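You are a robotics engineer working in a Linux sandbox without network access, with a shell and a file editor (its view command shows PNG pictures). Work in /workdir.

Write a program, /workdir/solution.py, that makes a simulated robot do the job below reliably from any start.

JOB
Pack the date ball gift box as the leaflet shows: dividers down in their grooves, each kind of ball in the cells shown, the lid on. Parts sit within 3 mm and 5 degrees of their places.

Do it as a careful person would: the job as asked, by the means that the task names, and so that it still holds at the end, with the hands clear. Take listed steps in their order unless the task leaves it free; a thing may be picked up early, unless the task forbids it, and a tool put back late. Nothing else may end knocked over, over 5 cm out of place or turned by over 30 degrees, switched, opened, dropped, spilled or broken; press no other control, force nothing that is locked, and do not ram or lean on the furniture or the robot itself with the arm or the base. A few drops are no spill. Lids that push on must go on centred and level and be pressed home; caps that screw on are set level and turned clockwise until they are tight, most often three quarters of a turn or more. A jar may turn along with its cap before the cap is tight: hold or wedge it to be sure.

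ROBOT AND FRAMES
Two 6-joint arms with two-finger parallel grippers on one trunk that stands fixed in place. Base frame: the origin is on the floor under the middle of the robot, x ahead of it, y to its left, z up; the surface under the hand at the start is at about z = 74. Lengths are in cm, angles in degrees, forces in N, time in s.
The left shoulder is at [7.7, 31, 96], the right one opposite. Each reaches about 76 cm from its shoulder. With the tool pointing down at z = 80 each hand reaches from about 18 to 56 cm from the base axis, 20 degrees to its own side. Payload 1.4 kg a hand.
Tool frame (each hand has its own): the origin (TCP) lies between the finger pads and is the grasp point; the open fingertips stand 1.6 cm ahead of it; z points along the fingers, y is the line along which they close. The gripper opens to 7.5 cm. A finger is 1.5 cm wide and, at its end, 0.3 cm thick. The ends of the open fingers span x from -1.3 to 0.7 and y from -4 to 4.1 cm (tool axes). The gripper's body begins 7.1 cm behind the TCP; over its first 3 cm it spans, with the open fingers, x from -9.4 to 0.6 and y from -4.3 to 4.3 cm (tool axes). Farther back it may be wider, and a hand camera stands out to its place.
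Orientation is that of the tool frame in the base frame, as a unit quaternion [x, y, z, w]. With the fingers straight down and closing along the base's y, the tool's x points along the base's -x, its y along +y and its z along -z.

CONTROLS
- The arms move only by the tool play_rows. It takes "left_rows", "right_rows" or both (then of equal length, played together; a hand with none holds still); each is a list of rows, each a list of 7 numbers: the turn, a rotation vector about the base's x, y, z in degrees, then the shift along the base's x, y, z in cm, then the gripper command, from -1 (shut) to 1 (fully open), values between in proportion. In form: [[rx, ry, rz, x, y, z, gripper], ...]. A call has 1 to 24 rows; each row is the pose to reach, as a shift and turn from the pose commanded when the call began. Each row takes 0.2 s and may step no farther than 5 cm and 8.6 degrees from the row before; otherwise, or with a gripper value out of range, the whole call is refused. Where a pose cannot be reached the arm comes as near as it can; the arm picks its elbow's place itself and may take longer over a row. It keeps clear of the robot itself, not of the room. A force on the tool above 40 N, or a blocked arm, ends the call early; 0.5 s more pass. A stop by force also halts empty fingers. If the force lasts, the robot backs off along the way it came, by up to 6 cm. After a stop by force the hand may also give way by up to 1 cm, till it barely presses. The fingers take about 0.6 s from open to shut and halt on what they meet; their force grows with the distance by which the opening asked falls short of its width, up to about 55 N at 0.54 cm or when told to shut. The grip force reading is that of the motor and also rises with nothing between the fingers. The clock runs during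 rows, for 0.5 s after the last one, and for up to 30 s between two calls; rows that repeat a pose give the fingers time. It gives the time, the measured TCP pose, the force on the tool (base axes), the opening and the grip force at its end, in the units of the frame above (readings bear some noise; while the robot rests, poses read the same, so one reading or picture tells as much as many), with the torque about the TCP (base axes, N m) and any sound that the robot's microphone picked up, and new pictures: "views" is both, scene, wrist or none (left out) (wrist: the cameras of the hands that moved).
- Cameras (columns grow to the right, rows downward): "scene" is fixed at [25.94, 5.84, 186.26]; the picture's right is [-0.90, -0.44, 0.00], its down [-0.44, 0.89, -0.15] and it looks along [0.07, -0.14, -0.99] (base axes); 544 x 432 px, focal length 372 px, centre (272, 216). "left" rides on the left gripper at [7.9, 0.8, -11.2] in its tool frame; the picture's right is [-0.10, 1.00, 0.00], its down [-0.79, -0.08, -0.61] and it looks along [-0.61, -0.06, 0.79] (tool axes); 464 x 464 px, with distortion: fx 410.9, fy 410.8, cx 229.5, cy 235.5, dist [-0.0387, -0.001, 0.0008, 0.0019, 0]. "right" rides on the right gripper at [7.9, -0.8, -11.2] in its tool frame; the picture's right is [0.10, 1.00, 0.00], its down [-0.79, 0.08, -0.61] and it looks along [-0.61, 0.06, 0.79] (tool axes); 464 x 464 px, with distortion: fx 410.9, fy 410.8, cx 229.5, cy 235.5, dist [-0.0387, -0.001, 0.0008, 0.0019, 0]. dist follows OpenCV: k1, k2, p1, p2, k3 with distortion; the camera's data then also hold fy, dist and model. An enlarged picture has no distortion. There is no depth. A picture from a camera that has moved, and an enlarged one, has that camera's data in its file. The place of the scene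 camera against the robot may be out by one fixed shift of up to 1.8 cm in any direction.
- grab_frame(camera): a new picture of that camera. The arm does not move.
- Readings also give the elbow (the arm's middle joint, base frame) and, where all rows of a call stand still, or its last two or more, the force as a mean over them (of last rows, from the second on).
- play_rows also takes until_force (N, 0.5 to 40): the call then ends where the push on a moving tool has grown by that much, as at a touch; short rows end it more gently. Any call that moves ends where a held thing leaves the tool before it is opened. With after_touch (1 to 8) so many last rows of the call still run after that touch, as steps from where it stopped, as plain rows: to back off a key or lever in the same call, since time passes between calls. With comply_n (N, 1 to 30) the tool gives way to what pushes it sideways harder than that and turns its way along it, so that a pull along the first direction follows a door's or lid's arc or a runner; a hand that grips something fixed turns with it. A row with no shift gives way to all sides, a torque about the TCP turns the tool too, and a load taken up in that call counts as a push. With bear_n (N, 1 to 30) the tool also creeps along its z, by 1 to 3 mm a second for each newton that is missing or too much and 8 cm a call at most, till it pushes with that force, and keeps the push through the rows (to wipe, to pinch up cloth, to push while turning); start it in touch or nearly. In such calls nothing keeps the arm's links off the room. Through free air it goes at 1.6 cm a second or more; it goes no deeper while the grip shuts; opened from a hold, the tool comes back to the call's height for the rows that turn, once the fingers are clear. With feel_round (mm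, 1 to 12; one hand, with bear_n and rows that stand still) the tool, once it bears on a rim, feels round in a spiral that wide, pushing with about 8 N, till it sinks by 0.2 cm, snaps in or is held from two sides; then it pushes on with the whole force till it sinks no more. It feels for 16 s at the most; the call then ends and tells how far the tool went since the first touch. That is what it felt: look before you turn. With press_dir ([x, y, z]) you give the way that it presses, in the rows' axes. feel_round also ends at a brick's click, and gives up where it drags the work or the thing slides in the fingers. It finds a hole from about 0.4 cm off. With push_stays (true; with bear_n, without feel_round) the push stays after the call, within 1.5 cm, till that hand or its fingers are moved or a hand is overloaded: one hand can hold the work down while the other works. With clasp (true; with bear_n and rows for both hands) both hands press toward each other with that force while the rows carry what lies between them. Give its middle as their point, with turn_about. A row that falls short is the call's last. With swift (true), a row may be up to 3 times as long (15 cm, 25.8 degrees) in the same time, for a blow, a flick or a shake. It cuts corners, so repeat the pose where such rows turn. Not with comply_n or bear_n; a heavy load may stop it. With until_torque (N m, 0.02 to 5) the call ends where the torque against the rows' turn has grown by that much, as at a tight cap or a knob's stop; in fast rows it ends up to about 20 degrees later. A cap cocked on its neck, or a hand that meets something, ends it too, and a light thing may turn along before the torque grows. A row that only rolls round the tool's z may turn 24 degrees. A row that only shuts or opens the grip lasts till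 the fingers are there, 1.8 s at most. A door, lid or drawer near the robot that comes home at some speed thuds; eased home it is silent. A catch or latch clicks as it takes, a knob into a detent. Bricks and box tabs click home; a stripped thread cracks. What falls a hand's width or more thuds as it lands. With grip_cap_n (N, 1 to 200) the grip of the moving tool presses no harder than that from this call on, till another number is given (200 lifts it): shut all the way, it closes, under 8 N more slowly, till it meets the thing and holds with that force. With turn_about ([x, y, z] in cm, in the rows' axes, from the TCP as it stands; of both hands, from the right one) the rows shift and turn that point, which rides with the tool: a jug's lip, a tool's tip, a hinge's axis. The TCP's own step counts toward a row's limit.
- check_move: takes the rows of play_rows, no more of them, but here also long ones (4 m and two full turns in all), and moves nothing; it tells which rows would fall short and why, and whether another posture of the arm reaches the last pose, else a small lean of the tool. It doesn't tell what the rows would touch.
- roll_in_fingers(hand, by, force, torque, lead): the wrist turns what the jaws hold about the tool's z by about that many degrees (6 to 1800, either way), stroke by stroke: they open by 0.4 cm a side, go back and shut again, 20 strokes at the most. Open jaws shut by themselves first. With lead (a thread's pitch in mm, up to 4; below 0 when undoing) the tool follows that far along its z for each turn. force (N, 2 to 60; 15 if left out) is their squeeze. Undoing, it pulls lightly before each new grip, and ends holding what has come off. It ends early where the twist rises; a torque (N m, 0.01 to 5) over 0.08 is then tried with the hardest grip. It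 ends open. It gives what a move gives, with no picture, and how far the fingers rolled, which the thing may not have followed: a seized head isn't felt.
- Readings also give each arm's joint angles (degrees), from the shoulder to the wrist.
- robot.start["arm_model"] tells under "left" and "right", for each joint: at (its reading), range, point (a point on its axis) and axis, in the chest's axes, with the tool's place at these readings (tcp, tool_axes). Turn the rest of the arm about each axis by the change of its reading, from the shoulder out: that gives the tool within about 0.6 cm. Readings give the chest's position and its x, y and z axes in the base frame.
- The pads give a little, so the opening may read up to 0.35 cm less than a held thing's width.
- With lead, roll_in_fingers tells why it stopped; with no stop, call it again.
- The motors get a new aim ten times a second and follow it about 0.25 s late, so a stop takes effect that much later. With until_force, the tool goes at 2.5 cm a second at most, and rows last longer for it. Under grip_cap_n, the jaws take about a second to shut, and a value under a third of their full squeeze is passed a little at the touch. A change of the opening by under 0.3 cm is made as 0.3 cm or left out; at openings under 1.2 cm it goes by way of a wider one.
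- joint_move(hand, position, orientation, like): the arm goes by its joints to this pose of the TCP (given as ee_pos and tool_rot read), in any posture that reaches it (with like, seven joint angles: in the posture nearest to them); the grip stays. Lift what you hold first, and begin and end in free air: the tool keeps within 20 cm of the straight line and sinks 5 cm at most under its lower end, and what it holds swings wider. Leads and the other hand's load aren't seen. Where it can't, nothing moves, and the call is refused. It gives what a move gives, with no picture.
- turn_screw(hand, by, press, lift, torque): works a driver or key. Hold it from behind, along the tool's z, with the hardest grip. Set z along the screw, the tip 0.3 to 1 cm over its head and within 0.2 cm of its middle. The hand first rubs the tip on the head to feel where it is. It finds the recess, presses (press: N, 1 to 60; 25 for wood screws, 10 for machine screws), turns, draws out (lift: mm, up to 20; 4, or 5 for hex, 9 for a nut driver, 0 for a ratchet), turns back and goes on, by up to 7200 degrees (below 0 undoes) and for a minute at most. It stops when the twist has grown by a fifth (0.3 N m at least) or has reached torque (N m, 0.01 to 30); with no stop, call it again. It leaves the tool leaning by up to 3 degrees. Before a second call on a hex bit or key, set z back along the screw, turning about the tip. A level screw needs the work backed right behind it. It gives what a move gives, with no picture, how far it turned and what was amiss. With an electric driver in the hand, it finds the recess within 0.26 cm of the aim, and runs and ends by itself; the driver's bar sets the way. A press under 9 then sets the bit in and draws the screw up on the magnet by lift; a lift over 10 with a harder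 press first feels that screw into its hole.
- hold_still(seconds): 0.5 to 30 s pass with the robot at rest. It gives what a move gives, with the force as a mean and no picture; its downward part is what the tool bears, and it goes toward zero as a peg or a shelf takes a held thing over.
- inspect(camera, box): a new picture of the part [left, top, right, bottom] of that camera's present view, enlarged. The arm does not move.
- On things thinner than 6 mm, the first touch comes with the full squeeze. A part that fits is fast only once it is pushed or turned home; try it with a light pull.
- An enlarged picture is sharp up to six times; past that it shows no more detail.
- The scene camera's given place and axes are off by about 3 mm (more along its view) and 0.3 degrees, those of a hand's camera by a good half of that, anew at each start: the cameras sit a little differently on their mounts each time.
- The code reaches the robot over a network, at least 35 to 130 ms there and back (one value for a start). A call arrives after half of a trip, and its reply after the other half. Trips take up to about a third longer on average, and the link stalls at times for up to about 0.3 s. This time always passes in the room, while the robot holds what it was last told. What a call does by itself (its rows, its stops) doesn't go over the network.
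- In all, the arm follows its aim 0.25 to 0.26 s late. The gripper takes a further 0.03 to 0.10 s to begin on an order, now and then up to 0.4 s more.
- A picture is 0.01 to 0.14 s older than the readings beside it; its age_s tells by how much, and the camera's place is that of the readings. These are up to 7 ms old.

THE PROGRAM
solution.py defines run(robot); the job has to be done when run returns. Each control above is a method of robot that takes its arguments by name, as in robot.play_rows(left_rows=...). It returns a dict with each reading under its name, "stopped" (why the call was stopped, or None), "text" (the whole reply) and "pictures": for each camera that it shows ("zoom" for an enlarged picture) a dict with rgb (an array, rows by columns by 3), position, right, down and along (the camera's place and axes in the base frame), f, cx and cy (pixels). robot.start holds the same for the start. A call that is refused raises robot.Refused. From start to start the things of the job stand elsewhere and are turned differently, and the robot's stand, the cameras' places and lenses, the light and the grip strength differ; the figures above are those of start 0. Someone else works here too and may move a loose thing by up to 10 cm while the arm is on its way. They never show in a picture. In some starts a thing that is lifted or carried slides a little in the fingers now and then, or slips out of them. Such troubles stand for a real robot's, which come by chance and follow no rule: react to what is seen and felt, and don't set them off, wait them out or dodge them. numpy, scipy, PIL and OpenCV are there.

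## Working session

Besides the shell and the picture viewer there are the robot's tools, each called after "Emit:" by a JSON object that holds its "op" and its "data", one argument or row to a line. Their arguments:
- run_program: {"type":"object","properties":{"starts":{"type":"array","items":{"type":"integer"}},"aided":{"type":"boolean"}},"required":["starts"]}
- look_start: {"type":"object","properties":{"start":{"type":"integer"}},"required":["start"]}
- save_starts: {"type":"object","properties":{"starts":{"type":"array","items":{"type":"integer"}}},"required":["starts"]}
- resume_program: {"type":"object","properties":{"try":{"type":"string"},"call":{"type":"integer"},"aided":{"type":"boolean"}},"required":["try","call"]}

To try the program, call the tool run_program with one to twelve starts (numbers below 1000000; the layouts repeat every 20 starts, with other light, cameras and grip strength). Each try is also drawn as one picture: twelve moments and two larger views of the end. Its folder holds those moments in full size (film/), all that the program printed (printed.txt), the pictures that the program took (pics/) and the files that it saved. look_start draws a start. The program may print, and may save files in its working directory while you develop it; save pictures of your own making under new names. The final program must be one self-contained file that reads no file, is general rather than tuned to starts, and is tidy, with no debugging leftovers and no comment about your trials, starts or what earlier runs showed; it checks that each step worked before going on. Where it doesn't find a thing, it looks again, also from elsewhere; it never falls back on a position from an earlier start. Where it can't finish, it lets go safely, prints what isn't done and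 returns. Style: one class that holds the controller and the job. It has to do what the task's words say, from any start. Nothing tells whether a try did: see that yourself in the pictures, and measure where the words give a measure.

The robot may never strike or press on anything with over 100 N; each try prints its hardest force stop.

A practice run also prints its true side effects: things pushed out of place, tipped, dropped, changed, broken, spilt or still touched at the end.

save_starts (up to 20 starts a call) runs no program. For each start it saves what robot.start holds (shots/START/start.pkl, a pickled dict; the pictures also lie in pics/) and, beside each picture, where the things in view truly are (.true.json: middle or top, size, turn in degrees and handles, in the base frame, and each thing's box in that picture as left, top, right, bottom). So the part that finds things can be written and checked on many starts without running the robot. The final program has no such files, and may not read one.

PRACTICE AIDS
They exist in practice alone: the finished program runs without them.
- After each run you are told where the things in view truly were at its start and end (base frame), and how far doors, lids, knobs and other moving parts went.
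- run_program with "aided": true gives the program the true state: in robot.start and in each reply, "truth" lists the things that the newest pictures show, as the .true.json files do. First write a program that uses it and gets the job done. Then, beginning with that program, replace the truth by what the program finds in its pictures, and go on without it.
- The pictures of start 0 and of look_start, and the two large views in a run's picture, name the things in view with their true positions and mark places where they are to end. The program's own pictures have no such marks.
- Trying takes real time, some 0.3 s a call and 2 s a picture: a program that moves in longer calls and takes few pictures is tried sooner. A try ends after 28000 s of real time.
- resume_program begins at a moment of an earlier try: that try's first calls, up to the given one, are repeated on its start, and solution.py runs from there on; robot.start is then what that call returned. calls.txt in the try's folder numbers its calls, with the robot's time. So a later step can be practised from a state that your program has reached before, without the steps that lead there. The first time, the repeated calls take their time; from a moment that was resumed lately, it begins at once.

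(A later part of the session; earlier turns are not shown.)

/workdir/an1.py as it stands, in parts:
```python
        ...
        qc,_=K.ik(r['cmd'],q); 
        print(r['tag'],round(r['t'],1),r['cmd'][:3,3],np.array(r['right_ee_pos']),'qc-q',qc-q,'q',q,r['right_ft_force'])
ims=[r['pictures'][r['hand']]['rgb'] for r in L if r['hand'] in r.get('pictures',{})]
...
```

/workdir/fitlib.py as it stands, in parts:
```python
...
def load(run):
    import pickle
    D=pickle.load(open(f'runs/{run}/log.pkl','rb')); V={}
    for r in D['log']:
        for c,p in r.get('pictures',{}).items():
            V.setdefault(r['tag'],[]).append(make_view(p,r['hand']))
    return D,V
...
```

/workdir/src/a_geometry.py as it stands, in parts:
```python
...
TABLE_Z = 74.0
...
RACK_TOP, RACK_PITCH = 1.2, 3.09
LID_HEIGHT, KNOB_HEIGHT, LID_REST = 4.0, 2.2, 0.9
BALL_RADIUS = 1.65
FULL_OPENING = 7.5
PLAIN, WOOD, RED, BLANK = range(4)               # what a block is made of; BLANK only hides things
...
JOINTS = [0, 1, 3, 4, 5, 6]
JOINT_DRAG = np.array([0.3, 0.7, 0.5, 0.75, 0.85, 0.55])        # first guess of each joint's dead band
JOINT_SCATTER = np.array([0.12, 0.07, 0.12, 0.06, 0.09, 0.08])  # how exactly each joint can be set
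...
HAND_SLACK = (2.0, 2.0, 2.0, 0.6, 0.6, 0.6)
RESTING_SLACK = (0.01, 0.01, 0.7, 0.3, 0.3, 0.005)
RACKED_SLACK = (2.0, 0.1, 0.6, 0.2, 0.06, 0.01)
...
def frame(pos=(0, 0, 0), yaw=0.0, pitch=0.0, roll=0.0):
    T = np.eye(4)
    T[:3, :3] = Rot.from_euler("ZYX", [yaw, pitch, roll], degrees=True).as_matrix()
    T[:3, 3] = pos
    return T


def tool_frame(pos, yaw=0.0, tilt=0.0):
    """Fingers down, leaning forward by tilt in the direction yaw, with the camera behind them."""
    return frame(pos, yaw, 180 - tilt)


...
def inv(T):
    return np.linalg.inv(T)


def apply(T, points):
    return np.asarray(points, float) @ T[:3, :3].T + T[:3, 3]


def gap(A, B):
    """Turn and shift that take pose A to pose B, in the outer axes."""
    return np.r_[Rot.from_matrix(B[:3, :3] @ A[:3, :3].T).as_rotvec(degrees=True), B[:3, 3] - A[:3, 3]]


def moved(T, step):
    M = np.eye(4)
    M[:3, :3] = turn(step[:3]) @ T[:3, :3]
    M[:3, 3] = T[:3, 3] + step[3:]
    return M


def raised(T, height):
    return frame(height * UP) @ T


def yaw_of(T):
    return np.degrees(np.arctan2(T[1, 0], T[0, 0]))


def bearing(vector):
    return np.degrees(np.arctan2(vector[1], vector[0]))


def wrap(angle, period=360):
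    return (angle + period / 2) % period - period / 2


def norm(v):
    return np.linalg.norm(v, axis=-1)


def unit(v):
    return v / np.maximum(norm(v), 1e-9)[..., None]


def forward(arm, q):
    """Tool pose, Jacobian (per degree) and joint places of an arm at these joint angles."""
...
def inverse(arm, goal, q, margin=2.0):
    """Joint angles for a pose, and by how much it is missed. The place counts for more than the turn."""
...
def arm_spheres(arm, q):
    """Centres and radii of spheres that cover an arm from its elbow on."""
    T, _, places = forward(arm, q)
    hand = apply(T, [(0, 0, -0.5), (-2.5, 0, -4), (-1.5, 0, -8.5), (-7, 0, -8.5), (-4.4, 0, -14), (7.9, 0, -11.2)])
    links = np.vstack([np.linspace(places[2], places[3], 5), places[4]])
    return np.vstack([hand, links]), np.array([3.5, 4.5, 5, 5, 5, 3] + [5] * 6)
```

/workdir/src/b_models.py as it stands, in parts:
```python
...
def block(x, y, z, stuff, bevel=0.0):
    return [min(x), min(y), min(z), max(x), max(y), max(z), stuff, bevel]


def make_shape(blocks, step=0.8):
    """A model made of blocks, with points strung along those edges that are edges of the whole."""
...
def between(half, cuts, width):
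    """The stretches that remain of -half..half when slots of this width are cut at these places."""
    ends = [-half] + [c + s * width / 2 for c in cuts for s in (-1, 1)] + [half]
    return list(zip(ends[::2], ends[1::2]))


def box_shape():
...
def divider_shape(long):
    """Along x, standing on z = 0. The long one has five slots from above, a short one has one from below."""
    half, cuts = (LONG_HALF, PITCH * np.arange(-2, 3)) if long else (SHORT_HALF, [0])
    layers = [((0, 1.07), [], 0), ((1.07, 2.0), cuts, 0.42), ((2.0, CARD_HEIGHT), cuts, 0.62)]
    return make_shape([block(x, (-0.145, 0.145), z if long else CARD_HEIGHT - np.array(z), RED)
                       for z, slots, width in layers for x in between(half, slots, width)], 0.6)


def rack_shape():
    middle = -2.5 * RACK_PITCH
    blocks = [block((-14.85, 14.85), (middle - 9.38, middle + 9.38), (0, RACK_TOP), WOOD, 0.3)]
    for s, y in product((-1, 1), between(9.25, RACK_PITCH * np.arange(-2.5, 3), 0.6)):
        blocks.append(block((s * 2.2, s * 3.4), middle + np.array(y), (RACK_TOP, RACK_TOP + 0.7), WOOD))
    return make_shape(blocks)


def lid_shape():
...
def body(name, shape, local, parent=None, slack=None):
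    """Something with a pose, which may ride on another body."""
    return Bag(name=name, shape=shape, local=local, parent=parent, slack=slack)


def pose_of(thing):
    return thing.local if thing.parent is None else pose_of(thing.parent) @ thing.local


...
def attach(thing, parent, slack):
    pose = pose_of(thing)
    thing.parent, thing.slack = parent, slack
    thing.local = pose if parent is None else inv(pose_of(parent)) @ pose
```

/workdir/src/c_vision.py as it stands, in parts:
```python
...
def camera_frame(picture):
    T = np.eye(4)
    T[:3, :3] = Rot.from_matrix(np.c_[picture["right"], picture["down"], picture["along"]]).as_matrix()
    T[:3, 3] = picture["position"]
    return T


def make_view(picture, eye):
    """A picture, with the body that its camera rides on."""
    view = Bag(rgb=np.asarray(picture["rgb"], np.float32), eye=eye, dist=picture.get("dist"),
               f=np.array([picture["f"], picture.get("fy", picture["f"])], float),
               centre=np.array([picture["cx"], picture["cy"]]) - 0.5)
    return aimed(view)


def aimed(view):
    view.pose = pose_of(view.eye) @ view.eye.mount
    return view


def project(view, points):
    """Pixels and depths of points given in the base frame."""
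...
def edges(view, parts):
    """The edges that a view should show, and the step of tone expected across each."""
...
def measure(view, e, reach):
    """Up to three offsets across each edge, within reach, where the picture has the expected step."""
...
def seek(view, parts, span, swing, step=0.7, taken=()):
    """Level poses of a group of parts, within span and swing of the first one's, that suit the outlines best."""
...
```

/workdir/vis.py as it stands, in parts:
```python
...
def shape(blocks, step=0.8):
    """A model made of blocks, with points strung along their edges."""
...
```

View /workdir/v/m.png

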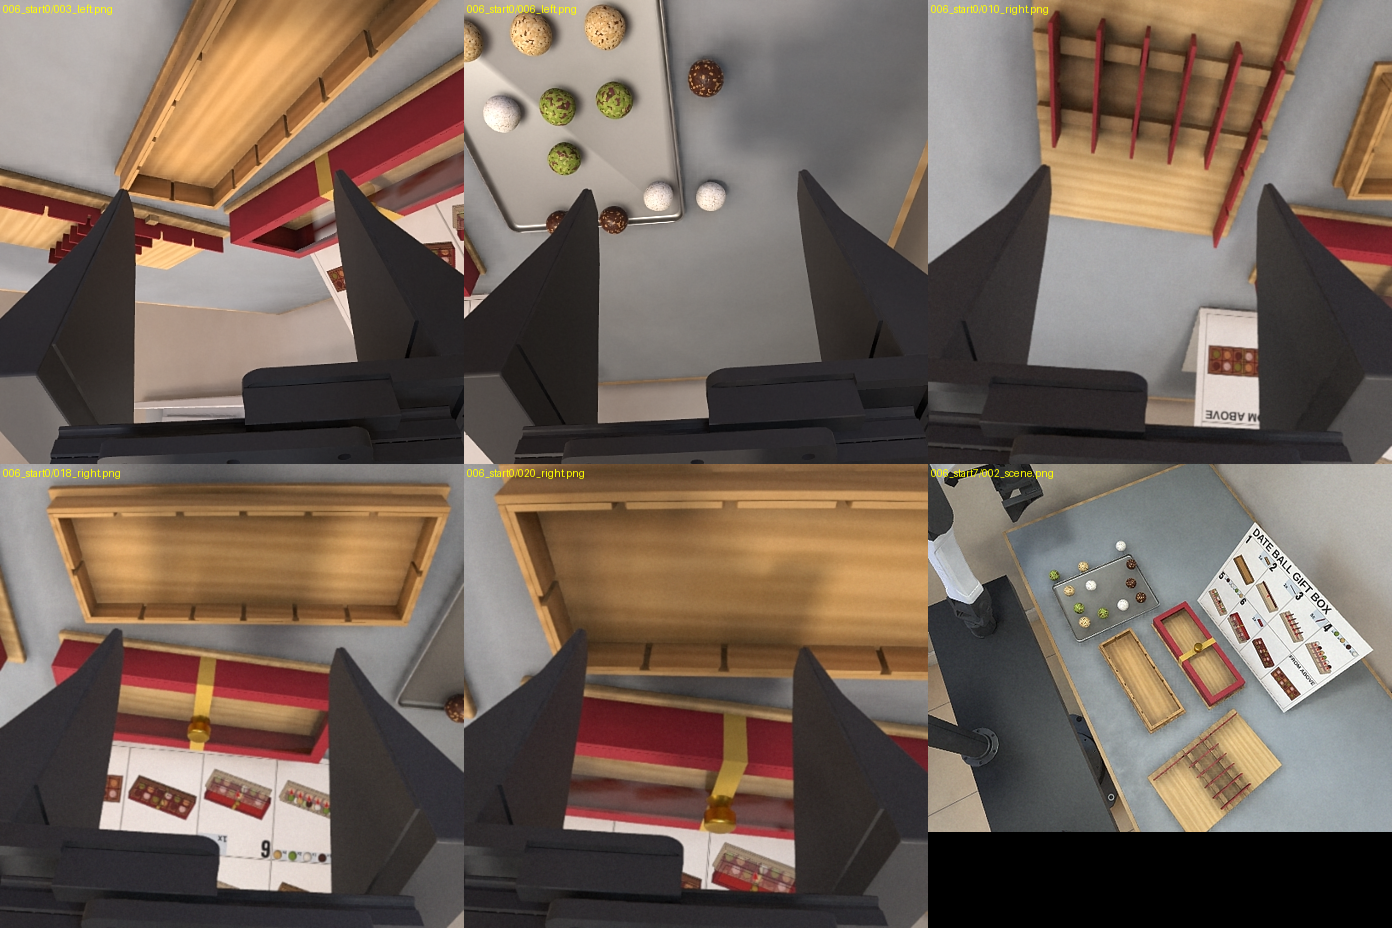

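```bash
cd /workdir && python3 - <<'E'
import json,pickle
for s in range(20):
    T=json.load(open(f'shots/{s}/pics/000_scene.true.json'))['things']; st=pickle.load(open(f'shots/{s}/start.pkl','rb'))
    print(s,T[0]['centre'],T[0]['foot_top_z'],T[0]['yaw'],st['chest position'],st['left_ee_pos'],st['right_ee_pos'])
E
cat > src/e_arms.py <<'E'

class Packer:
    """The controller and the job."""

    def __init__(self, robot):
        self.robot = robot
        self.left, self.right = self.arms = [make_arm(robot.start, name) for name in ("left", "right")]
        self.note(robot.start)
        self.box = body("box", box_shape(), frame((38, -5, TABLE_Z)), slack=RESTING_SLACK)
        self.lid = body("lid", lid_shape(), frame((55, -5, TABLE_Z + LID_REST)), slack=RESTING_SLACK)
        self.rack = body("rack", rack_shape(), frame((39, -28, TABLE_Z)), slack=RESTING_SLACK)
        self.dividers = [body("short divider" if k else "long divider", divider_shape(k == 0),
                              frame((0, -k * RACK_PITCH, RACK_TOP)), self.rack, RACKED_SLACK) for k in range(6)]

    # ------------------------------------------------------------ moving

    def note(self, reply):
        for arm in self.arms:
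            arm.read = tool_reading(reply, arm.name)
            arm.q = inverse(arm, arm.read, np.array(reply[arm.name + "_joint angles"])[JOINTS], -5)[0]
            arm.width = reply[arm.name + "_grip_width"]
            arm.hand.local = true_pose(arm, arm.read)
        return reply

    def play(self, arm, poses, **options):
        """Command these poses, a row each. Tells whether they were played to the end."""
        while len(poses):
            rows = [[*map(float, gap(arm.command, T)), 2 * arm.opening / FULL_OPENING - 1] for T in poses[:24]]
            reply = self.note(self.robot.play_rows(**{arm.name + "_rows": rows}, views="none", **options))
            arm.command, poses = poses[:24][-1], poses[24:]
            if reply["stopped"] or "out of reach" in reply["text"]:
                arm.command, arm.adrift = arm.read, True
                return False
        return True

    def grip(self, arm, opening, force=200):
        arm.opening = opening
        self.play(arm, [arm.command] * (8 if force < 8 else 3), grip_cap_n=force)

    def drive(self, arm, path, free):
        """Take the joints along a path. Each is led by its dead band, which free moves measure."""
        path = np.array(path)
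        heading, commands = np.zeros(6), []
        for k, q in enumerate(path):
            ahead = path[min(k + 3, len(path) - 1)] - (path[k - 1] if k else arm.q)
            heading = np.where(np.abs(ahead) > 0.02, np.sign(ahead), heading)
            commands.append(q + arm.sag + heading * arm.drag)
        poses = [forward(arm, q)[0] for q in commands + [commands[-1]] * 2]
        before = arm.q
        if not self.play(arm, paced(arm.command, poses)):
            return False
        if free:
            error = (path[-1] - arm.q) * (heading * (arm.q - before) > 0.05)
            if arm.adrift:
                arm.command, arm.adrift = forward(arm, commands[-1] - error)[0], False
            else:
                arm.sag = arm.sag + 0.4 * np.clip(error, -1, 1)
                arm.drag = np.clip(arm.drag + 0.25 * heading * np.clip(error, -0.4, 0.4), 0.1, 1.6)
        return True

    def move(self, arm, goals, pace=2.5, free=True):
        """Straight lines through these poses of the hand, easing in at the last."""
        poses, last = [], arm.read
        for goal in goals:
            goal = read_pose(arm, goal)
            step = gap(last, goal)
            n = int(max(norm(step[3:]), norm(step[:3]) / 2.2) / pace) + 1
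            poses += [moved(last, step * k / n) for k in range(1, n + 1)]
            last = goal
        poses[-1:] = [moved(last, -step / n * share) for share in (0.5, 0.2, 0.07, 0)]
        path = [arm.q]
        for T in poses:
            path.append(inverse(arm, T, path[-1])[0])
        return self.drive(arm, path[1:], free)

    def nudge(self, arm, goal, points, free=True):
        """A fine move that brings these points of the hand where the goal has them, with as few joints as will do."""
        J, points = forward(arm, arm.q)[1], np.array(points)
        now = apply(arm.hand.local, points)
        lever = now - arm.hand.local[:3, 3]
        effect = np.vstack([J[3:] + np.radians(1) * np.cross(J[:3].T, r).T for r in lever] + [0.02 * J[:3]])
        wanted = np.r_[(apply(goal, points) - now).ravel(), 0.02 * gap(arm.hand.local, goal)[:3]]
        options = []
        for used in product((0, 1), repeat=6):
            step = np.linalg.lstsq(effect * used, wanted, rcond=None)[0] * used
            scatter = ((effect * used * (JOINT_SCATTER + 0.1 * np.abs(step))) ** 2).sum()
            options.append((norm(effect @ step - wanted) ** 2 + scatter, step))
        step = min(options, key=lambda option: option[0])[1]
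        return self.drive(arm, [arm.q + step * share for share in (0.5, 0.85, 1)], free)

    def travel(self, arm, goal, site, height=88.0):
        """Rise, cross to another site at a safe height, and sink to the goal."""
        hand = arm.hand.local
        up = read_pose(arm, raised(hand, max(0, height - hand[2, 3])))
        arm.biases[arm.site] = arm.bias
        arm.site, arm.bias = site, arm.biases.get(site, arm.bias)
        arm.hand.local = true_pose(arm, arm.read)
        return self.move(arm, [true_pose(arm, up), raised(goal, max(0, height - goal[2, 3])), goal], 3.0)

    def park(self, arm):
        side = 1 if arm is self.left else -1
        self.travel(arm, tool_frame((25, 52 * side, 100)), "park", 98)

    def miss(self, arm, goal):
        """How far the arm falls short of a pose."""
        return inverse(arm, read_pose(arm, goal), rest_angles(arm, goal), 4.0)[1]

    def clearance(self, arm, goal, other_goal):
        """The gap between the arms when this one is at its goal and the other at the other."""
        other = self.left if arm is self.right else self.right
        (a, ra), (b, rb) = (arm_spheres(one, inverse(one, T, rest_angles(one, T))[0])
                            for one, T in ((arm, goal), (other, other_goal)))
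        return (norm(a[:, None] - b) - ra[:, None] - rb).min()

    def least_tilt(self, arm, poses_at, tilts=(0, 5, 10, 15, 20, 25, 30, 35, 40)):
        """The least forward lean of the fingers at which all of these poses are within reach, or None."""
        return next((t for t in tilts if all(self.miss(arm, T) < 0.3 for T in poses_at(t))), None)

    # ------------------------------------------------------------ looking

    def snap(self, arm):
        return make_view(self.note(self.robot.grab_frame(camera=arm.name))["pictures"][arm.name], arm.hand)

    def zoom(self, arm, points, margin=1.5):
        """An enlarged picture of these points, with a margin in cm."""
        camera = aimed(arm.lens)
        pixels, depth = project(camera, points)
        half = min(np.ptp(pixels, axis=0).max() / 2 + margin * camera.f[0] / depth.min(), 231)
        middle = np.clip((pixels.min(0) + pixels.max(0)) / 2, half, 463 - half)
        reply = self.robot.inspect(camera=arm.name, box=[int(v) for v in np.r_[middle - half, middle + half]])
        return make_view(self.note(reply)["pictures"]["zoom"], arm.hand)

    def with_load(self, part):
        """A part and the dividers that stand in it."""
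        return [part] + [d for d in self.dividers if d.parent is part]

    def settle(self, views, parts, reaches=(1.0, 0.5, 0.25, 0.15), least=0.5):
        """Fit models to pictures. Where the first part is well matched, learn from that where the hands are."""
        bodies = parts + [view.eye for view in views]
        before = [b.local for b in bodies]
        fit(views, parts, reaches)
        if parts[0].share < least or parts[0].found < 15:
            for b, local in zip(bodies, before):
                b.local = local
            return False
        for arm in self.arms:
            arm.bias = swing(arm, arm.read).T @ gap(arm.read, arm.hand.local)
        return True

    def recognise(self, arm, part):
        """Find a part in the hand's picture. A small offset is the hand's error, a large one a moved part."""
        view, parts, expected = self.snap(arm), self.with_load(part), part.local
        for span, turn_by, step in ((3, 5, 0.6), (13, 35, 1.0)):
            part.local = expected
            for _, pose in seek(view, parts, span, turn_by, step):
                offset = gap(expected, pose)
                if norm(offset[3:]) < 3 and abs(offset[2]) < 5:
                    part.local, arm.hand.local = expected, expected @ inv(pose) @ true_pose(arm, arm.read)
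                else:
                    part.local, arm.hand.local = pose, true_pose(arm, arm.read)
                if self.settle([view], parts, (1.6, 1.0, 0.5, 0.25, 0.15), 0.65):
                    return True
            arm.hand.local = true_pose(arm, arm.read)
        part.local = expected
        return False

    def overview(self, parts):
        """Place these parts roughly by the scene camera, with the arms out of its way."""
        for arm in self.arms:
            self.park(arm)
        picture = self.robot.grab_frame(camera="scene")["pictures"]["scene"]
        view = make_view(picture, Bag(local=camera_frame(picture), parent=None, slack=None, mount=np.eye(4)))
        taken = [(p.local[:3, 3], 11) for p in (self.lid, self.rack, self.box) if not any(p is q for q in parts)]
        for part in parts:
            for span, turn_by, step in ((20, 24, 1.0), (2.1, 4, 0.5)):
                for _, pose in seek(view, self.with_load(part), span, turn_by, step, taken)[:1]:
                    part.local = pose
            taken.append((part.local[:3, 3], 11))

    def outlook(self, arm, target, angles, other_goal=None):
        """The first pose within reach from which the camera sees the target, of (bearing, elevation, range)."""
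        poses = [viewpoint(arm, target, *a) for a in angles]
        costs = [max(self.miss(arm, T), 0.3) + (other_goal is not None and max(0, 3 - self.clearance(arm, T, other_goal)))
                 for T in poses]
        return poses[int(np.argmin(costs))]

    def find(self, arm, part, centre=(0, 0, 2)):
        """Look at a whole part, from elsewhere too if need be, so that the hand knows where it is."""
        for attempt, (side, rise, distance) in enumerate([(0, 60, 35), (0, 62, 44), (25, 55, 38), (-25, 50, 38)]):
            if attempt == 2:
                self.overview([part])
            target = apply(part.local, centre)
            radial = bearing(target - arm.base)
            angles = [(side + share * radial, rise - low, distance) for low in (0, 10, 20) for share in (0, 0.5, 1)]
            self.travel(arm, self.outlook(arm, target, angles), part.name)
            if self.recognise(arm, part):
                return
        raise RuntimeError(f"the {part.name} was not found")
E
cat >> src/a_geometry.py <<'E'


def tip_frame(pos, yaw=0.0, tilt=0.0):
    """The tool's pose when the fingertips are at pos."""
    return tool_frame(pos, yaw, tilt) @ frame((0, 0, -FINGER_TIP))


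def paced(start, poses):
    """The same poses, with more put between those that lie too far apart for a row."""
    rows = []
    for T in poses:
        step = gap(start, T)
        n = int(max(norm(step[:3]) / 8.2, norm(step[3:]) / 4.6)) + 1
        rows += [moved(start, step * k / n) for k in range(1, n + 1)]
        start = T
    return rows


def rest_angles(arm, goal):
    """Joint angles from which a pose is best sought: the elbow up, the arm swung toward it."""
    side, radial = np.sign(arm.axes[0][2]), bearing(goal[:3, 3] - arm.base)
    return np.array([side * radial, 35, 75, 60, 90, side * wrap(radial - bearing(goal[:3, 1]) + 90)])


def swing(arm, T):
    return np.kron(np.eye(2), frame(yaw=bearing(T[:3, 3] - arm.base))[:3, :3])


def true_pose(arm, read):
    """Where the hand is when its motors read this pose. The error swings round with the arm."""
    return moved(read, swing(arm, read) @ arm.bias)


def read_pose(arm, true):
    read = true
    for _ in range(3):
        read = moved(true, -swing(arm, read) @ arm.bias)
    return read


def viewpoint(arm, target, heading, elevation, distance):
    """The pose of a hand whose camera has the target in the upper part of its picture, clear of the fingers."""
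    sight = arm.hand.mount[:3, :3] @ unit(np.array([0, -0.3, 1]))
    T = tool_frame((0, 0, 0), heading, 90 - elevation - np.degrees(np.arctan2(-sight[0], sight[2])))
    T[:3, 3] = target - T[:3, :3] @ (arm.hand.mount[:3, 3] + distance * sight)
    return T
E
sed -i 's/^FULL_OPENING = 7.5/FULL_OPENING, FINGER_TIP = 7.5, 1.6/' src/a_geometry.py
cat > src/d_setup.py <<'E'

# ---------------------------------------------------------------- the robot

def tool_reading(reply, name):
    T = frame(reply[name + "_ee_pos"])
    T[:3, :3] = Rot.from_quat(reply[name + "_tool_rot"]).as_matrix()
    return T


def make_arm(start, name):
    model, read, picture = start["arm_model"][name], tool_reading(start, name), start["pictures"][name]
    chest, tool = frame(start["chest position"]), frame(model["tcp"])
    chest[:3, :3] = np.array(start["chest axes"]).T
    tool[:3, :3] = Rot.from_matrix(np.array(model["tool_axes"]).T).as_matrix()
    axes, points, zero, limits = (np.array(model[key], float)[JOINTS] for key in ("axis", "point", "at", "range"))
    hand = body(name, None, read, slack=HAND_SLACK)
    hand.mount = inv(read) @ camera_frame(picture)
    return Bag(name=name, chest=chest, tool=tool, axes=unit(axes), points=points, zero=zero, limits=limits,
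               base=apply(chest, points[0]), hand=hand, lens=make_view(picture, hand), opening=FULL_OPENING,
               command=read, adrift=False, sag=np.zeros(6), drag=JOINT_DRAG, site="park", bias=np.zeros(6), biases={})

E
python3 - <<'E'
import sys,time,pickle,json
for f in ['a_geometry','b_models','c_vision','d_setup']: exec(open(f'/workdir/src/{f}.py').read())
np.set_printoptions(precision=2,suppress=True,linewidth=170)
D=pickle.load(open('/workdir/runs/006_start0/log.pkl','rb'))
A={n:make_arm(D['start'],n) for n in('left','right')}
for r in D['log'][:15]:
    a=A[r['hand']];T=tool_reading(r,a.name);q=np.array(r[a.name+'_joint angles'])[JOINTS]
    t=time.time();q2,m=inverse(a,T,rest_angles(a,T));t=time.time()-t
    qc,_=inverse(a,r['cmd'],q)
    print(r['tag'],q,q2-q,round(m,3),round(t,4),rest_angles(a,T)[[0,5]],'lag',qc-q2)
E
```

```text
0 [42.3, -14.3, 75.5] [74.0, 77.0] -84.0 [-0.01, 0.0, 95.99] [27.11, 44.96, 99.41] [31.12, -11.87, 99.18]
1 [32.6, -3.3, 75.5] [74.0, 77.0] -93.0 [-0.01, 0.0, 96.0] [34.67, 19.89, 96.25] [25.69, -9.1, 100.67]
2 [38.0, 0.7, 75.5] [74.0, 77.0] -94.0 [-0.01, -0.0, 96.0] [29.56, 26.2, 100.16] [30.03, -39.32, 95.78]
3 [43.1, -8.7, 75.5] [74.0, 77.0] -93.0 [0.0, 0.01, 96.0] [31.16, 11.8, 96.07] [25.52, -9.46, 102.24]
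4 [41.4, -9.7, 75.5] [74.0, 77.0] -87.0 [-0.01, 0.02, 96.0] [25.6, 47.15, 95.79] [30.45, -13.78, 96.03]
5 [39.7, -4.9, 75.5] [74.0, 77.0] -90.0 [0.0, 0.02, 96.02] [30.67, 13.74, 98.58] [27.74, -43.89, 95.72]
6 [40.5, 5.2, 75.5] [74.0, 77.0] -96.0 [0.02, 0.01, 96.0] [29.59, 26.16, 95.85] [27.31, -0.47, 98.39]
7 [37.7, 1.3, 75.5] [74.0, 77.0] -86.0 [-0.01, -0.01, 96.0] [32.89, 22.28, 95.96] [29.02, -41.42, 95.64]
8 [32.2, -3.3, 75.5] [74.0, 77.0] -98.0 [-0.0, -0.0, 96.0] [29.92, 14.88, 99.47] [25.96, -8.1, 102.04]
9 [34.0, -9.5, 75.5] [74.0, 77.0] -99.0 [-0.0, -0.0, 96.01] [34.53, 19.18, 96.04] [30.59, -13.31, 95.99]
10 [32.2, -11.1, 75.5] [74.0, 77.0] -85.0 [0.0, 0.02, 96.01] [31.46, 10.9, 96.03] [30.88, -12.51, 96.03]
11 [34.4, -5.8, 75.5] [74.0, 77.0] -92.0 [0.02, 0.0, 95.99] [35.9, 17.45, 96.06] [26.83, -5.97, 100.34]
12 [33.1, -8.7, 75.5] [74.0, 77.0] -91.0 [0.01, 0.01, 95.99] [35.55, 17.76, 95.98] [28.77, -16.98, 99.2]
13 [42.1, -1.3, 75.5] [74.0, 77.0] -90.0 [0.01, -0.02, 96.01] [21.66, 50.76, 96.04] [29.22, -41.06, 95.59]
14 [37.6, 0.5, 75.5] [74.0, 77.0] -88.0 [-0.01, 0.02, 96.01] [24.95, 59.46, 96.05] [27.46, -2.31, 96.03]
15 [34.6, -10.8, 75.5] [74.0, 77.0] -90.0 [-0.0, -0.0, 96.0] [29.72, 15.21, 101.79] [25.73, -9.26, 100.77]
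16 [45.9, -14.5, 75.5] [74.0, 77.0] -93.0 [0.02, -0.0, 96.01] [27.32, 44.88, 95.79] [34.88, -18.61, 96.01]
17 [39.2, -11.5, 75.5] [74.0, 77.0] -97.0 [0.0, -0.01, 96.0] [31.25, 11.66, 96.04] [30.66, -13.14, 96.01]
18 [36.7, -14.6, 75.5] [74.0, 77.0] -90.0 [-0.0, -0.01, 95.99] [30.74, 12.71, 100.53] [30.39, -14.09, 95.99]
19 [31.5, 6.9, 75.5] [74.0, 77.0] -83.0 [-0.03, -0.01, 96.01] [25.77, 30.34, 95.98] [27.25, -1.5, 99.1]
 [-42.8  10.3  88.7  80.4  90.3 -42.4] [-0.01  0.07 -0.09  0.07 -0.04  0.05] 0.0 0.0015 [-48.83 -48.37] lag [-0.41  0.53 -0.55  0.58 -0.27 -0.87]
scene [-42.9  10.5  88.3  80.8  90.5 -42.6] [-0.03  0.02 -0.07 -0.02  0.    0.01] 0.0 0.001 [-49.09 -48.74] lag [-0.3   0.37 -0.18  0.27 -0.5  -0.64]
boxL1 [48.9 23.9 95.1 31.7 86.7 -4.7] [ 0.05 -0.01  0.02 -0.03  0.02  0.  ] 0.001 0.0008 [49.72 -4.94] lag [-0.14  0.41 -0.13 -0.76  0.2  -0.67]
boxL2 [ 61.2  31.9  72.2  56.1 105.7  38.1] [-0.03 -0.03  0.07 -0.01 -0.12 -0.08] 0.0 0.0008 [58.87 38.34] lag [ 0.4   0.43 -0.16  0.32  0.67  0.78]
ballL1 [ 3.5  6.9 87.9 79.5 90.9  3.5] [-0.05  0.13 -0.14  0.14  0.01  0.02] 0.0 0.0009 [3.47 3.61] lag [-0.26  0.41 -0.27  0.5  -0.64 -0.34]
ballL2 [ -3.5 -13.4 118.5  61.6  84.8 -22.7] [ 0.02  0.12 -0.09  0.08 -0.    0.1 ] 0.0 0.0011 [ -3.91 -23.59] lag [-0.63 -0.63  0.55 -0.42 -0.85 -0.78]
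 [-42.7   9.7  89.5  80.1  89.8 -42.6] [ 0.05  0.03 -0.02  0.04  0.06  0.06] 0.0 0.0009 [-48.49 -48.38] lag [-0.58  1.16 -1.42  0.91  0.13 -0.7 ]
rack1 [-25.8  13.9  95.5  61.4  86.  -25.4] [-0.    0.15 -0.24  0.14 -0.03 -0.08] 0.0 0.0009 [-27.04 -27.01] lag [ 0.27  0.5   0.45 -0.79 -0.25  0.28]
rack2 [-13.    2.5 113.6  48.4 101.4  35.3] [ 0.06  0.01 -0.04  0.02  0.07  0.1 ] 0.0 0.0009 [-14.45  35.47] lag [ 0.12 -0.57  0.27 -0.31  0.42  0.09]
rack3 [-37.5  28.1  79.5  74.8  70.3 -97.9] [ 0.05  0.11 -0.21  0.11  0.04 -0.02] 0.0 0.0007 [-35.28 -95.29] lag [-0.17  0.47 -0.27  0.13 -0.11 -0.18]
box3 [  7.3  11.1 101.9  58.4  72.  -61.3] [-0.1   0.06 -0.07  0.04 -0.1  -0.02] 0.0 0.0009 [  9.75 -60.31] lag [ 0.02 -0.51  0.14 -0.48  0.43  0.02]
box2 [ 41.5 -15.1 131.2  40.1 109.   37.1] [ 0.08 -0.02 -0.01 -0.09  0.12  0.05] 0.0 0.001 [35.21 34.75] lag [ 0.26 -0.43  0.07  1.06  0.33  0.67]
box1 [26.9  9.6 95.8 65.2 94.6 26.7] [-0.    0.01 -0.03  0.05  0.   -0.06] 0.0 0.0009 [28.04 28.14] lag [ 0.05  0.84 -1.09  0.74 -0.12 -0.04]
 [15.3 18.4 88.9 63.5 93.2 15.5] [ 0.08  0.02 -0.07  0.03  0.07  0.09] 0.0 0.0007 [15.76 16.28] lag [-0.21  0.65 -0.71 -0.38 -0.67 -0.63]
near [ 15.4  24.5 105.2  40.1  93.2  15.5] [-0.02  0.02 -0.14  0.12 -0.03 -0.06] 0.0 0.0009 [15.78 16.15] lag [-0.2   0.86  0.22 -0.54 -0.57 -0.48]
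```

```bash
cd /workdir && cat > src/f_job.py <<'E'

    # ------------------------------------------------------------ dividers

    def fetch_divider(self, divider, grasp):
        arm = self.right
        self.find(arm, self.rack, (0, -2.5 * RACK_PITCH, 2))
        arm.opening = 2.2
        for height in (3.5, 0):
            self.move(arm, [raised(pose_of(divider) @ grasp, height)])
            if not self.settle([self.snap(arm)], self.with_load(self.rack), least=0.4):
                return False
        self.grip(arm, 0, 30)
        attach(divider, arm.hand, PINCHED_SLACK)
        held = inv(divider.local)
        divider.local = inv(tool_frame(held[:3, 3] * [1, 0, 1], 0, np.degrees(np.arctan2(held[0, 2], -held[2, 2]))))
        self.move(arm, [raised(arm.hand.local, 4)])
        return self.settle([self.snap(arm)], [divider] + self.with_load(self.rack), (0.5, 0.25, 0.15))

    def watch(self, divider, seat, reaches=(0.5, 0.25, 0.15)):
        ends = divider.shape.ends
        views = [self.snap(self.right), self.zoom(self.left, np.vstack([apply(pose_of(divider), ends), apply(seat, ends)]), 3)]
        return self.settle(views, self.with_load(self.box) + [divider], reaches)

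    def set_divider(self, k):
        arm, divider = self.right, self.dividers[k]
        place = frame((0, PITCH * (k - 3), FLOOR)) if k else frame((0, 0, FLOOR), 90)
        ends = divider.shape.ends

        def grasp(tilt):
            return tip_frame((-PITCH / 2, 0, CARD_HEIGHT - 1.1), 0, tilt)

        tilt = self.least_tilt(arm, lambda t: [raised(self.box.local @ place @ grasp(t), h) for h in (0, 7)])
        over = raised(self.box.local @ place @ grasp(tilt), 3)
        target = apply(self.box.local @ place, (0 if k else 6, 0, 3))
        yaw = yaw_of(self.box.local)
        angles = [(yaw + a, e, d) for a in ((-70, -55, -40) if k else (-25, -40, -10)) for e, d in ((35, 36), (42, 38))]
        self.travel(self.left, self.outlook(self.left, target, angles, over), "watch")
        if not self.recognise(self.left, self.box):
            print("left lost")
        if not self.fetch_divider(divider, grasp(tilt)):
            print("fetch failed")
        self.travel(arm, raised(self.box.local @ place, CARD_HEIGHT + 2.5) @ inv(divider.local), "box", 87)
        self.watch(divider, self.box.local @ place, (1.6, 1.0, 0.5, 0.25, 0.15))
        self.move(arm, [raised(self.box.local @ place, CARD_HEIGHT + 0.4) @ inv(divider.local)])
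        for _ in range(5):
            self.watch(divider, self.box.local @ place)
            hover = raised(self.box.local @ place, CARD_HEIGHT + 0.2)
            error = apply(inv(hover) @ pose_of(divider), ends) - ends
            print("hover", error.ravel())
            if (np.abs(error) < [0.05, 0.08, 0.2]).all():
                break
            self.nudge(arm, hover @ inv(divider.local), apply(divider.local, ends))
        self.move(arm, [raised(arm.hand.local, -1.0)], 0.5, free=False)
        self.watch(divider, self.box.local @ place)
        print("plunge", (apply(inv(self.box.local @ place) @ pose_of(divider), ends) - ends).ravel())
        self.move(arm, [raised(self.box.local @ place, -0.4) @ inv(divider.local)], 0.5, free=False)
        self.watch(divider, self.box.local @ place)
        print("home", (apply(inv(self.box.local @ place) @ pose_of(divider), ends) - ends).ravel())
        self.grip(arm, 1.6)
        attach(divider, self.box, SEATED_SLACK)
        self.move(arm, [raised(arm.hand.local, 5)])
        self.settle([self.snap(arm), self.snap(self.left)], self.with_load(self.box))
        print("left at", (apply(inv(self.box.local @ place) @ pose_of(divider), ends) - ends).ravel())

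    def pack(self):
        self.overview([self.lid, self.rack, self.box])
        self.find(self.right, self.box)
        for k in range(3):
            self.set_divider(k)


def run(robot):
    Packer(robot).pack()
E
python3 - <<'E'
import re
p='/workdir/src/b_models.py'; s=open(p).read()
s=s.replace('''    return make_shape([block(x, (-0.145, 0.145), z if long else CARD_HEIGHT - np.array(z), RED)
                       for z, slots, width in layers for x in between(half, slots, width)], 0.6)
''','''    shape = make_shape([block(x, (-0.145, 0.145), z if long else CARD_HEIGHT - np.array(z), RED)
                        for z, slots, width in layers for x in between(half, slots, width)], 0.6)
    shape.ends = np.array([(-half, 0, 0), (half, 0, 0)])
    return shape
''')
open(p,'w').write(s)
E
cat > devtail.py <<'E'


# ---- development harness
import pickle, time, copy, os
np.set_printoptions(precision=2, suppress=True, linewidth=170)
_N = [0]
_P = [None]
def draw(view, parts, k=1):
    im = cv2.resize(view.rgb.astype(np.uint8), None, fx=k, fy=k, interpolation=cv2.INTER_CUBIC)
    e = edges(aimed(view), parts)
    for p, h, t in zip(e.pixel, e.half, e.tone):
        a, b = ((p - 0.5 * h + .5) * k - .5) * 16, ((p + 0.5 * h + .5) * k - .5) * 16
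        cv2.line(im, tuple(a.astype(int)), tuple(b.astype(int)), [(0, 255, 0), (0, 0, 255), (0, 255, 255)][t], 1, cv2.LINE_AA, 4)
    return im
_fit = fit
def fit(views, parts, reaches, *a, **k):
    n = _N[0] = _N[0] + 1
    keep = [v.rgb for v in views]
    for v in views: v.rgb = v.rgb.astype(np.uint8)
    pickle.dump((views, parts, reaches, a, k), open(f'fit{n:03d}.pkl', 'wb'))
    for v, r in zip(views, keep): v.rgb = r
    before = [v.eye.local for v in views]; t = time.process_time()
    out = _fit(views, parts, reaches, *a, **k)
    print(f' fit{n:03d} c{_P[0].robot.n} {time.process_time()-t:.1f}s', ' '.join(f'{p.name[:5]}:{p.found}/{p.share:.2f}' for p in parts),
          *[f'{v.eye.name[0]}{gap(b, v.eye.local)}' for b, v in zip(before, views)])
    cv2.imwrite(f'fit{n:03d}.jpg', np.hstack([draw(v, parts) for v in views if v.rgb.shape[0] == 464])[..., ::-1])
    return out
class Spy:
    def __init__(s, robot): s.r, s.start, s.Refused, s.n, s.log = robot, robot.start, robot.Refused, 0, []
    def __getattr__(s, name):
        def call(**kw):
            r = getattr(s.r, name)(**kw); s.n += 1
            if r.get('stopped') or 'out of reach' in r['text']: print(' !!', s.n, name, r['stopped'], [l for l in r['text'].split('\n') if 'reach' in l or 'stop' in l])
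            s.log.append((name, kw, {k: v for k, v in r.items() if k != 'pictures'}))
            s.last = r
            return r
        return call
_drive = Packer.drive
def drive(self, arm, path, free):
    q0 = arm.q; ok = _drive(self, arm, path, free)
    if VERBOSE: print(f'  {arm.name[0]} c{self.robot.n} dq{path[-1]-q0} err{arm.q-path[-1]} xyz{(arm.read-forward(arm,path[-1])[0])[:3,3]}', 'F', np.array(self.robot.last[arm.name+'_ft_force']))
    return ok
Packer.drive = drive
VERBOSE = True
def checkpoint(P):
    r, P.robot = P.robot, None
    pickle.dump((vars(P), _N[0]), open(f'state{r.n:03d}.pkl', 'wb')); P.robot = r
    print('== checkpoint', r.n)
def wrapped(name):
    f = getattr(Packer, name)
    def g(self, *a, **k):
        checkpoint(self); print('==', name, *[x for x in a if isinstance(x, (int, str, tuple))])
        return f(self, *a, **k)
    setattr(Packer, name, g)
for _n in CHECKS:
    if hasattr(Packer, _n): wrapped(_n)
def run(robot):
    spy = Spy(robot)
    try:
        if RESUME:
            P = _P[0] = Packer.__new__(Packer); state, _N[0] = pickle.load(open(RESUME, 'rb')); vars(P).update(state); P.robot = spy
            spy.n = int(RESUME[-7:-4])
        else:
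            P = _P[0] = Packer(spy)
        exec(SCRIPT) if SCRIPT else P.pack()
    finally:
        pickle.dump(spy.log, open('log.pkl', 'wb'))
        print('cpu', time.process_time(), 'calls', spy.n)
E
cat > build.py <<'E'
"""python3 build.py [final] [resume=path] [script=code]"""
import sys,glob
src=''.join(open(f).read() for f in sorted(glob.glob('/workdir/src/*.py')))
o=dict(a.split('=',1) if '=' in a else (a,True) for a in sys.argv[1:])
if 'final' not in o:
    src+=f"\nRESUME={o.get('resume')!r}\nSCRIPT={o.get('script')!r}\nCHECKS=['set_divider','place_ball','close_lid','read_key','survey']\n"+open('/workdir/devtail.py').read()
    if 'quiet' in o: src+="\nVERBOSE=False\n"
open('/workdir/solution.py','w').write(src)
compile(src,'solution.py','exec'); print(len(src.split('\n')),'lines')
E
python3 build.py
```

```text
902 lines
```

Emit:
{"op": "run_program", "data": {
  "starts": [2]
}}

```text
start 2: the program crashed; ended at 14 s after 6 calls; force stops 0; side effects: none; picture: runs/007_start2/film.png
truly, at the start (base frame, cm): wooden gift box middle [38.0, 0.7, 75.5], turned -94.0 degrees; long divider middle [43.4, -20.3, 76.3], turned -5.0 degrees; short divider middle [43.2, -23.4, 76.3], turned -5.0 degrees; short divider middle [42.9, -26.4, 76.3], turned -5.0 degrees; short divider middle [42.6, -29.5, 76.3], turned -5.0 degrees; short divider middle [42.4, -32.6, 76.3], turned -5.0 degrees; short divider middle [42.1, -35.7, 76.3], turned -5.0 degrees; coconut ball middle [50.5, 31.6, 76.0], turned 30.0 degrees; plain date ball middle [44.1, 44.8, 75.6], turned -95.0 degrees; sesame ball middle [35.6, 44.9, 75.6], turned 163.0 degrees; pistachio ball middle [36.9, 38.8, 76.0], turned -106.0 degrees; coconut ball middle [48.4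, 37.2, 76.0], turned 90.0 degrees; plain date ball middle [28.7, 38.2, 76.0], turned 142.0 degrees; sesame ball middle [30.6, 30.4, 76.0], turned 110.0 degrees; pistachio ball middle [37.3, 30.7, 76.0], turned -67.0 degrees; coconut ball middle [43.3, 24.4, 76.0], turned -8.0 degrees
truly, at the end (base frame, cm): wooden gift box middle [38.0, 0.7, 75.5], turned -94.0 degrees; long divider middle [43.4, -20.3, 76.3], turned -5.0 degrees; short divider middle [43.2, -23.4, 76.3], turned -5.0 degrees; short divider middle [42.9, -26.4, 76.3], turned -5.0 degrees; short divider middle [42.6, -29.5, 76.3], turned -5.0 degrees; short divider middle [42.4, -32.6, 76.3], turned -5.0 degrees; short divider middle [42.1, -35.7, 76.3], turned -5.0 degrees; coconut ball middle [50.5, 31.6, 76.0], turned 30.0 degrees; plain date ball middle [44.1, 44.8, 75.6], turned -95.0 degrees; sesame ball middle [35.6, 44.9, 75.6], turned 163.0 degrees; pistachio ball middle [36.9, 38.8, 76.0], turned -106.0 degrees; coconut ball middle [48.4, 37.2, 76.0], turned 90.0 degrees; plain date ball middle [28.7, 38.2, 76.0], turned 142.0 degrees; sesame ball middle [30.6, 30.4, 76.0], turned 110.0 degrees; pistachio ball middle [37.3, 30.7, 76.0], turned -67.0 degrees; coconut ball middle [43.3, 24.4, 76.0], turned -8.0 degrees
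  l c1 dq[-50.84   8.8   -9.45   0.9    0.2  -50.72] err[ 0.1  -0.17  0.28  0.01  1.21 -0.13] xyz[-0.29  0.15  0.04] F [-1.1 -2.4 -1.4]
  r c2 dq[-25.71   4.01 -14.46   9.64  -1.22 -26.06] err[-0.02  0.04  0.27  0.09 -0.09 -0.02] xyz[-0.09  0.11 -0.12] F [-1.9  2.3 -1.6]
  r c5 dq[ 92.48  16.5  -15.35  -7.46   6.9   92.13] err[-0.01 -0.24  0.31 -0.11  0.03 -0.25] xyz[-0.04 -0.09  0.02] F [-1.8 -4.4 -2.6]
cpu 1.717127353 calls 6
Traceback (most recent call last):
  File "solution.py", line 898, in run
    exec(SCRIPT) if SCRIPT else P.pack()
                                ~~~~~~^^
  File "solution.py", line 823, in pack
    self.find(self.right, self.box)
    ~~~~~~~~~^^^^^^^^^^^^^^^^^^^^^^
  File "solution.py", line 754, in find
    if self.recognise(arm, part):
       ~~~~~~~~~~~~~~^^^^^^^^^^^
  File "solution.py", line 710, in recognise
    view, parts, expected = self.snap(arm), self.with_load(part), part.local
                            ~~~~~~~~~^^^^^
  File "solution.py", line 680, in snap
    return make_view(self.note(self.robot.grab_frame(camera=arm.name))["pictures"][arm.name], arm.hand)
                     ~~~~~~~~~^^^^^^^^^^^^^^^^^^^^^^^^^^^^^^^^^^^^^^^^
  File "solution.py", line 577, in note
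    arm.read = tool_reading(reply, arm.name)
               ~~~~~~~~~~~~^^^^^^^^^^^^^^^^^
  File "solution.py", line 542, in tool_reading
    T = frame(reply[name + "_ee_pos"])
              ~~~~~^^^^^^^^^^^^^^^^^^
KeyError: 'left_ee_pos'
```

```bash
cd /workdir && wc -l src/* && python3 - <<'E'
import pickle
L=pickle.load(open('/workdir/runs/004_start3/log.pkl','rb'))
n=0
for i,r in enumerate(L):
    for c,p in r.get('pictures',{}).items():
        if n<6: print(i,c,list(r.keys()) if c=='zoom' else '',{k:v for k,v in p.items() if k!='rgb'}); n+=1
E
```

```text
  183 src/a_geometry.py
   99 src/b_models.py
  255 src/c_vision.py
   21 src/d_setup.py
  198 src/e_arms.py
   73 src/f_job.py
  829 total
1 scene  {'position': array([ 11.52, -88.07, 109.29]), 'right': array([ 0.9265, -0.3762,  0.    ]), 'down': array([-0.1111, -0.2736, -0.9554]), 'along': array([ 0.3595,  0.8852, -0.2953]), 'f': 556.7, 'cx': 272.0, 'cy': 216.0, 'age_s': 0.055}
2 right  {'position': array([ 37.38, -12.88, 103.82]), 'right': array([-0.079 ,  0.995 , -0.0617]), 'down': array([0.2201, 0.0778, 0.9724]), 'along': array([ 0.9722,  0.0632, -0.2251]), 'f': 410.9, 'cx': 229.5, 'cy': 235.5, 'fy': 410.8, 'dist': array([-0.0387, -0.001 ,  0.0008,  0.0019,  0.    ]), 'model': 'radial', 'age_s': 0.021}
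3 zoom ['stopped', 'text', '3.78 times; it has an f, cx and cy of its own', 'truth', 'pictures'] {'position': array([ 37.38, -12.88, 103.82]), 'right': array([-0.079 ,  0.995 , -0.0617]), 'down': array([0.2201, 0.0778, 0.9724]), 'along': array([ 0.9722,  0.0632, -0.2251]), 'f': 1555.0, 'cx': 897.5, 'cy': 920.0, 'age_s': 0.041}
4 zoom ['stopped', 'text', '3.86 times; it has an f, cx and cy of its own', 'truth', 'pictures'] {'position': array([ 37.38, -12.88, 103.82]), 'right': array([-0.079 ,  0.995 , -0.0617]), 'down': array([0.2201, 0.0778, 0.9724]), 'along': array([ 0.9722,  0.0632, -0.2251]), 'f': 1586.9, 'cx': 451.1, 'cy': 927.3, 'age_s': 0.027}
5 zoom ['stopped', 'text', '3.88 times; it has an f, cx and cy of its own', 'truth', 'pictures'] {'position': array([ 37.38, -12.87, 103.82]), 'right': array([-0.079 ,  0.995 , -0.0617]), 'down': array([0.2201, 0.0778, 0.9724]), 'along': array([ 0.9723,  0.0633, -0.2251]), 'f': 1593.6, 'cx': -5.5, 'cy': 929.2, 'age_s': 0.016}
6 zoom ['stopped', 'text', '3.81 times; it has an f, cx and cy of its own', 'truth', 'pictures'] {'position': array([ 37.38, -12.87, 103.82]), 'right': array([-0.0791,  0.995 , -0.0617]), 'down': array([0.22  , 0.0778, 0.9724]), 'along': array([ 0.9723,  0.0633, -0.225 ]), 'f': 1565.9, 'cx': -452.5, 'cy': 922.4, 'age_s': 0.026}
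```

```bash
cd /workdir && python3 - <<'E'
p='/workdir/src/e_arms.py'; s=open(p).read()
s=s.replace('''    def snap(self, arm):
        return make_view(self.note(self.robot.grab_frame(camera=arm.name))["pictures"][arm.name], arm.hand)
''','''    def view_of(self, arm, picture):
        sense(arm, camera_frame(picture) @ inv(arm.hand.mount), arm.q)
        return make_view(picture, arm.hand)

    def snap(self, arm):
        return self.view_of(arm, self.robot.grab_frame(camera=arm.name)["pictures"][arm.name])
''')
s=s.replace('''        return make_view(self.note(reply)["pictures"]["zoom"], arm.hand)''','''        return self.view_of(arm, reply["pictures"]["zoom"])''')
s=s.replace('''            arm.read = tool_reading(reply, arm.name)
            arm.q = inverse(arm, arm.read, np.array(reply[arm.name + "_joint angles"])[JOINTS], -5)[0]
            arm.width = reply[arm.name + "_grip_width"]
            arm.hand.local = true_pose(arm, arm.read)
''','''            sense(arm, tool_reading(reply, arm.name), np.array(reply[arm.name + "_joint angles"])[JOINTS])
            arm.width = reply[arm.name + "_grip_width"]
''')
open(p,'w').write(s)
p='/workdir/src/d_setup.py'; s=open(p).read()
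s=s.replace('''def make_arm(''','''def sense(arm, read, q):
    arm.read, arm.q = read, inverse(arm, read, q, -5)[0]
    arm.hand.local = true_pose(arm, read)


def make_arm(''')
open(p,'w').write(s)
p='/workdir/devtail.py'; s=open(p).read()
s=s.replace("            s.last = r\n","            if 'left_ee_pos' in r: s.last = r\n")
s=s.replace("def run(robot):\n    spy = Spy(robot)\n","def run(robot):\n    import sys\n    out, sys.stdout = sys.stdout, open('dev.txt', 'w', buffering=1)\n    spy = Spy(robot)\n")
s=s.replace("        print('cpu', time.process_time(), 'calls', spy.n)","        sys.stdout = out\n        print('cpu', round(time.process_time()), 'calls', spy.n)")
open(p,'w').write(s)
E
python3 build.py
```

```text
912 lines
```

Emit:
{"op": "run_program", "data": {
  "starts": [2],
  "aided": true
}}

```text
start 2: the program ran to its end; ended at 139 s after 119 calls; force stops 1, the hardest at 64 N; side effects: none; picture: runs/008_start2/film.png
truly, at the start (base frame, cm): wooden gift box middle [38.0, 0.7, 75.5], turned -94.0 degrees; long divider middle [43.4, -20.3, 76.3], turned -5.0 degrees; short divider middle [43.2, -23.4, 76.3], turned -5.0 degrees; short divider middle [42.9, -26.4, 76.3], turned -5.0 degrees; short divider middle [42.6, -29.5, 76.3], turned -5.0 degrees; short divider middle [42.4, -32.6, 76.3], turned -5.0 degrees; short divider middle [42.1, -35.7, 76.3], turned -5.0 degrees; coconut ball middle [50.5, 31.6, 76.0], turned 30.0 degrees; plain date ball middle [44.1, 44.8, 75.6], turned -95.0 degrees; sesame ball middle [35.6, 44.9, 75.6], turned 163.0 degrees; pistachio ball middle [36.9, 38.8, 76.0], turned -106.0 degrees; coconut ball middle [48.4, 37.2, 76.0], turned 90.0 degrees; plain date ball middle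 [28.7, 38.2, 76.0], turned 142.0 degrees; sesame ball middle [30.6, 30.4, 76.0], turned 110.0 degrees; pistachio ball middle [37.3, 30.7, 76.0], turned -67.0 degrees; coconut ball middle [43.3, 24.4, 76.0], turned -8.0 degrees
truly, at the end (base frame, cm): wooden gift box middle [38.0, 0.7, 75.5], turned -94.0 degrees; long divider middle [38.1, 0.6, 77.0], turned 86.0 degrees; short divider middle [35.5, -8.3, 78.5], turned -2.0 degrees; short divider middle [37.8, -4.2, 78.4], turned -5.0 degrees; short divider middle [42.7, -29.4, 76.3], turned -5.0 degrees; short divider middle [42.4, -32.5, 76.3], turned -5.0 degrees; short divider middle [42.1, -35.6, 76.3], turned -5.0 degrees; pistachio ball middle [36.9, 38.8, 76.0], turned -106.0 degrees; plain date ball middle [28.7, 38.2, 76.0], turned 142.0 degrees; sesame ball middle [30.6, 30.4, 76.0], turned 110.0 degrees; pistachio ball middle [37.3, 30.7, 76.0], turned -67.0 degrees; plain date ball middle [52.2, 24.9, 76.0], turned 170.0 degrees; sesame ball middle [30.6, 24.3, 76.0], turned 91.0 degrees; pistachio ball middle [36.8, 24.6, 76.0], turned 27.0 degrees; window lid middle [54.9, 1.8, 78.1], turned -95.0 degrees; lid board middle [54.9, 1.8, 74.5], turned -95.0 degrees
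cpu 10 calls 119
```

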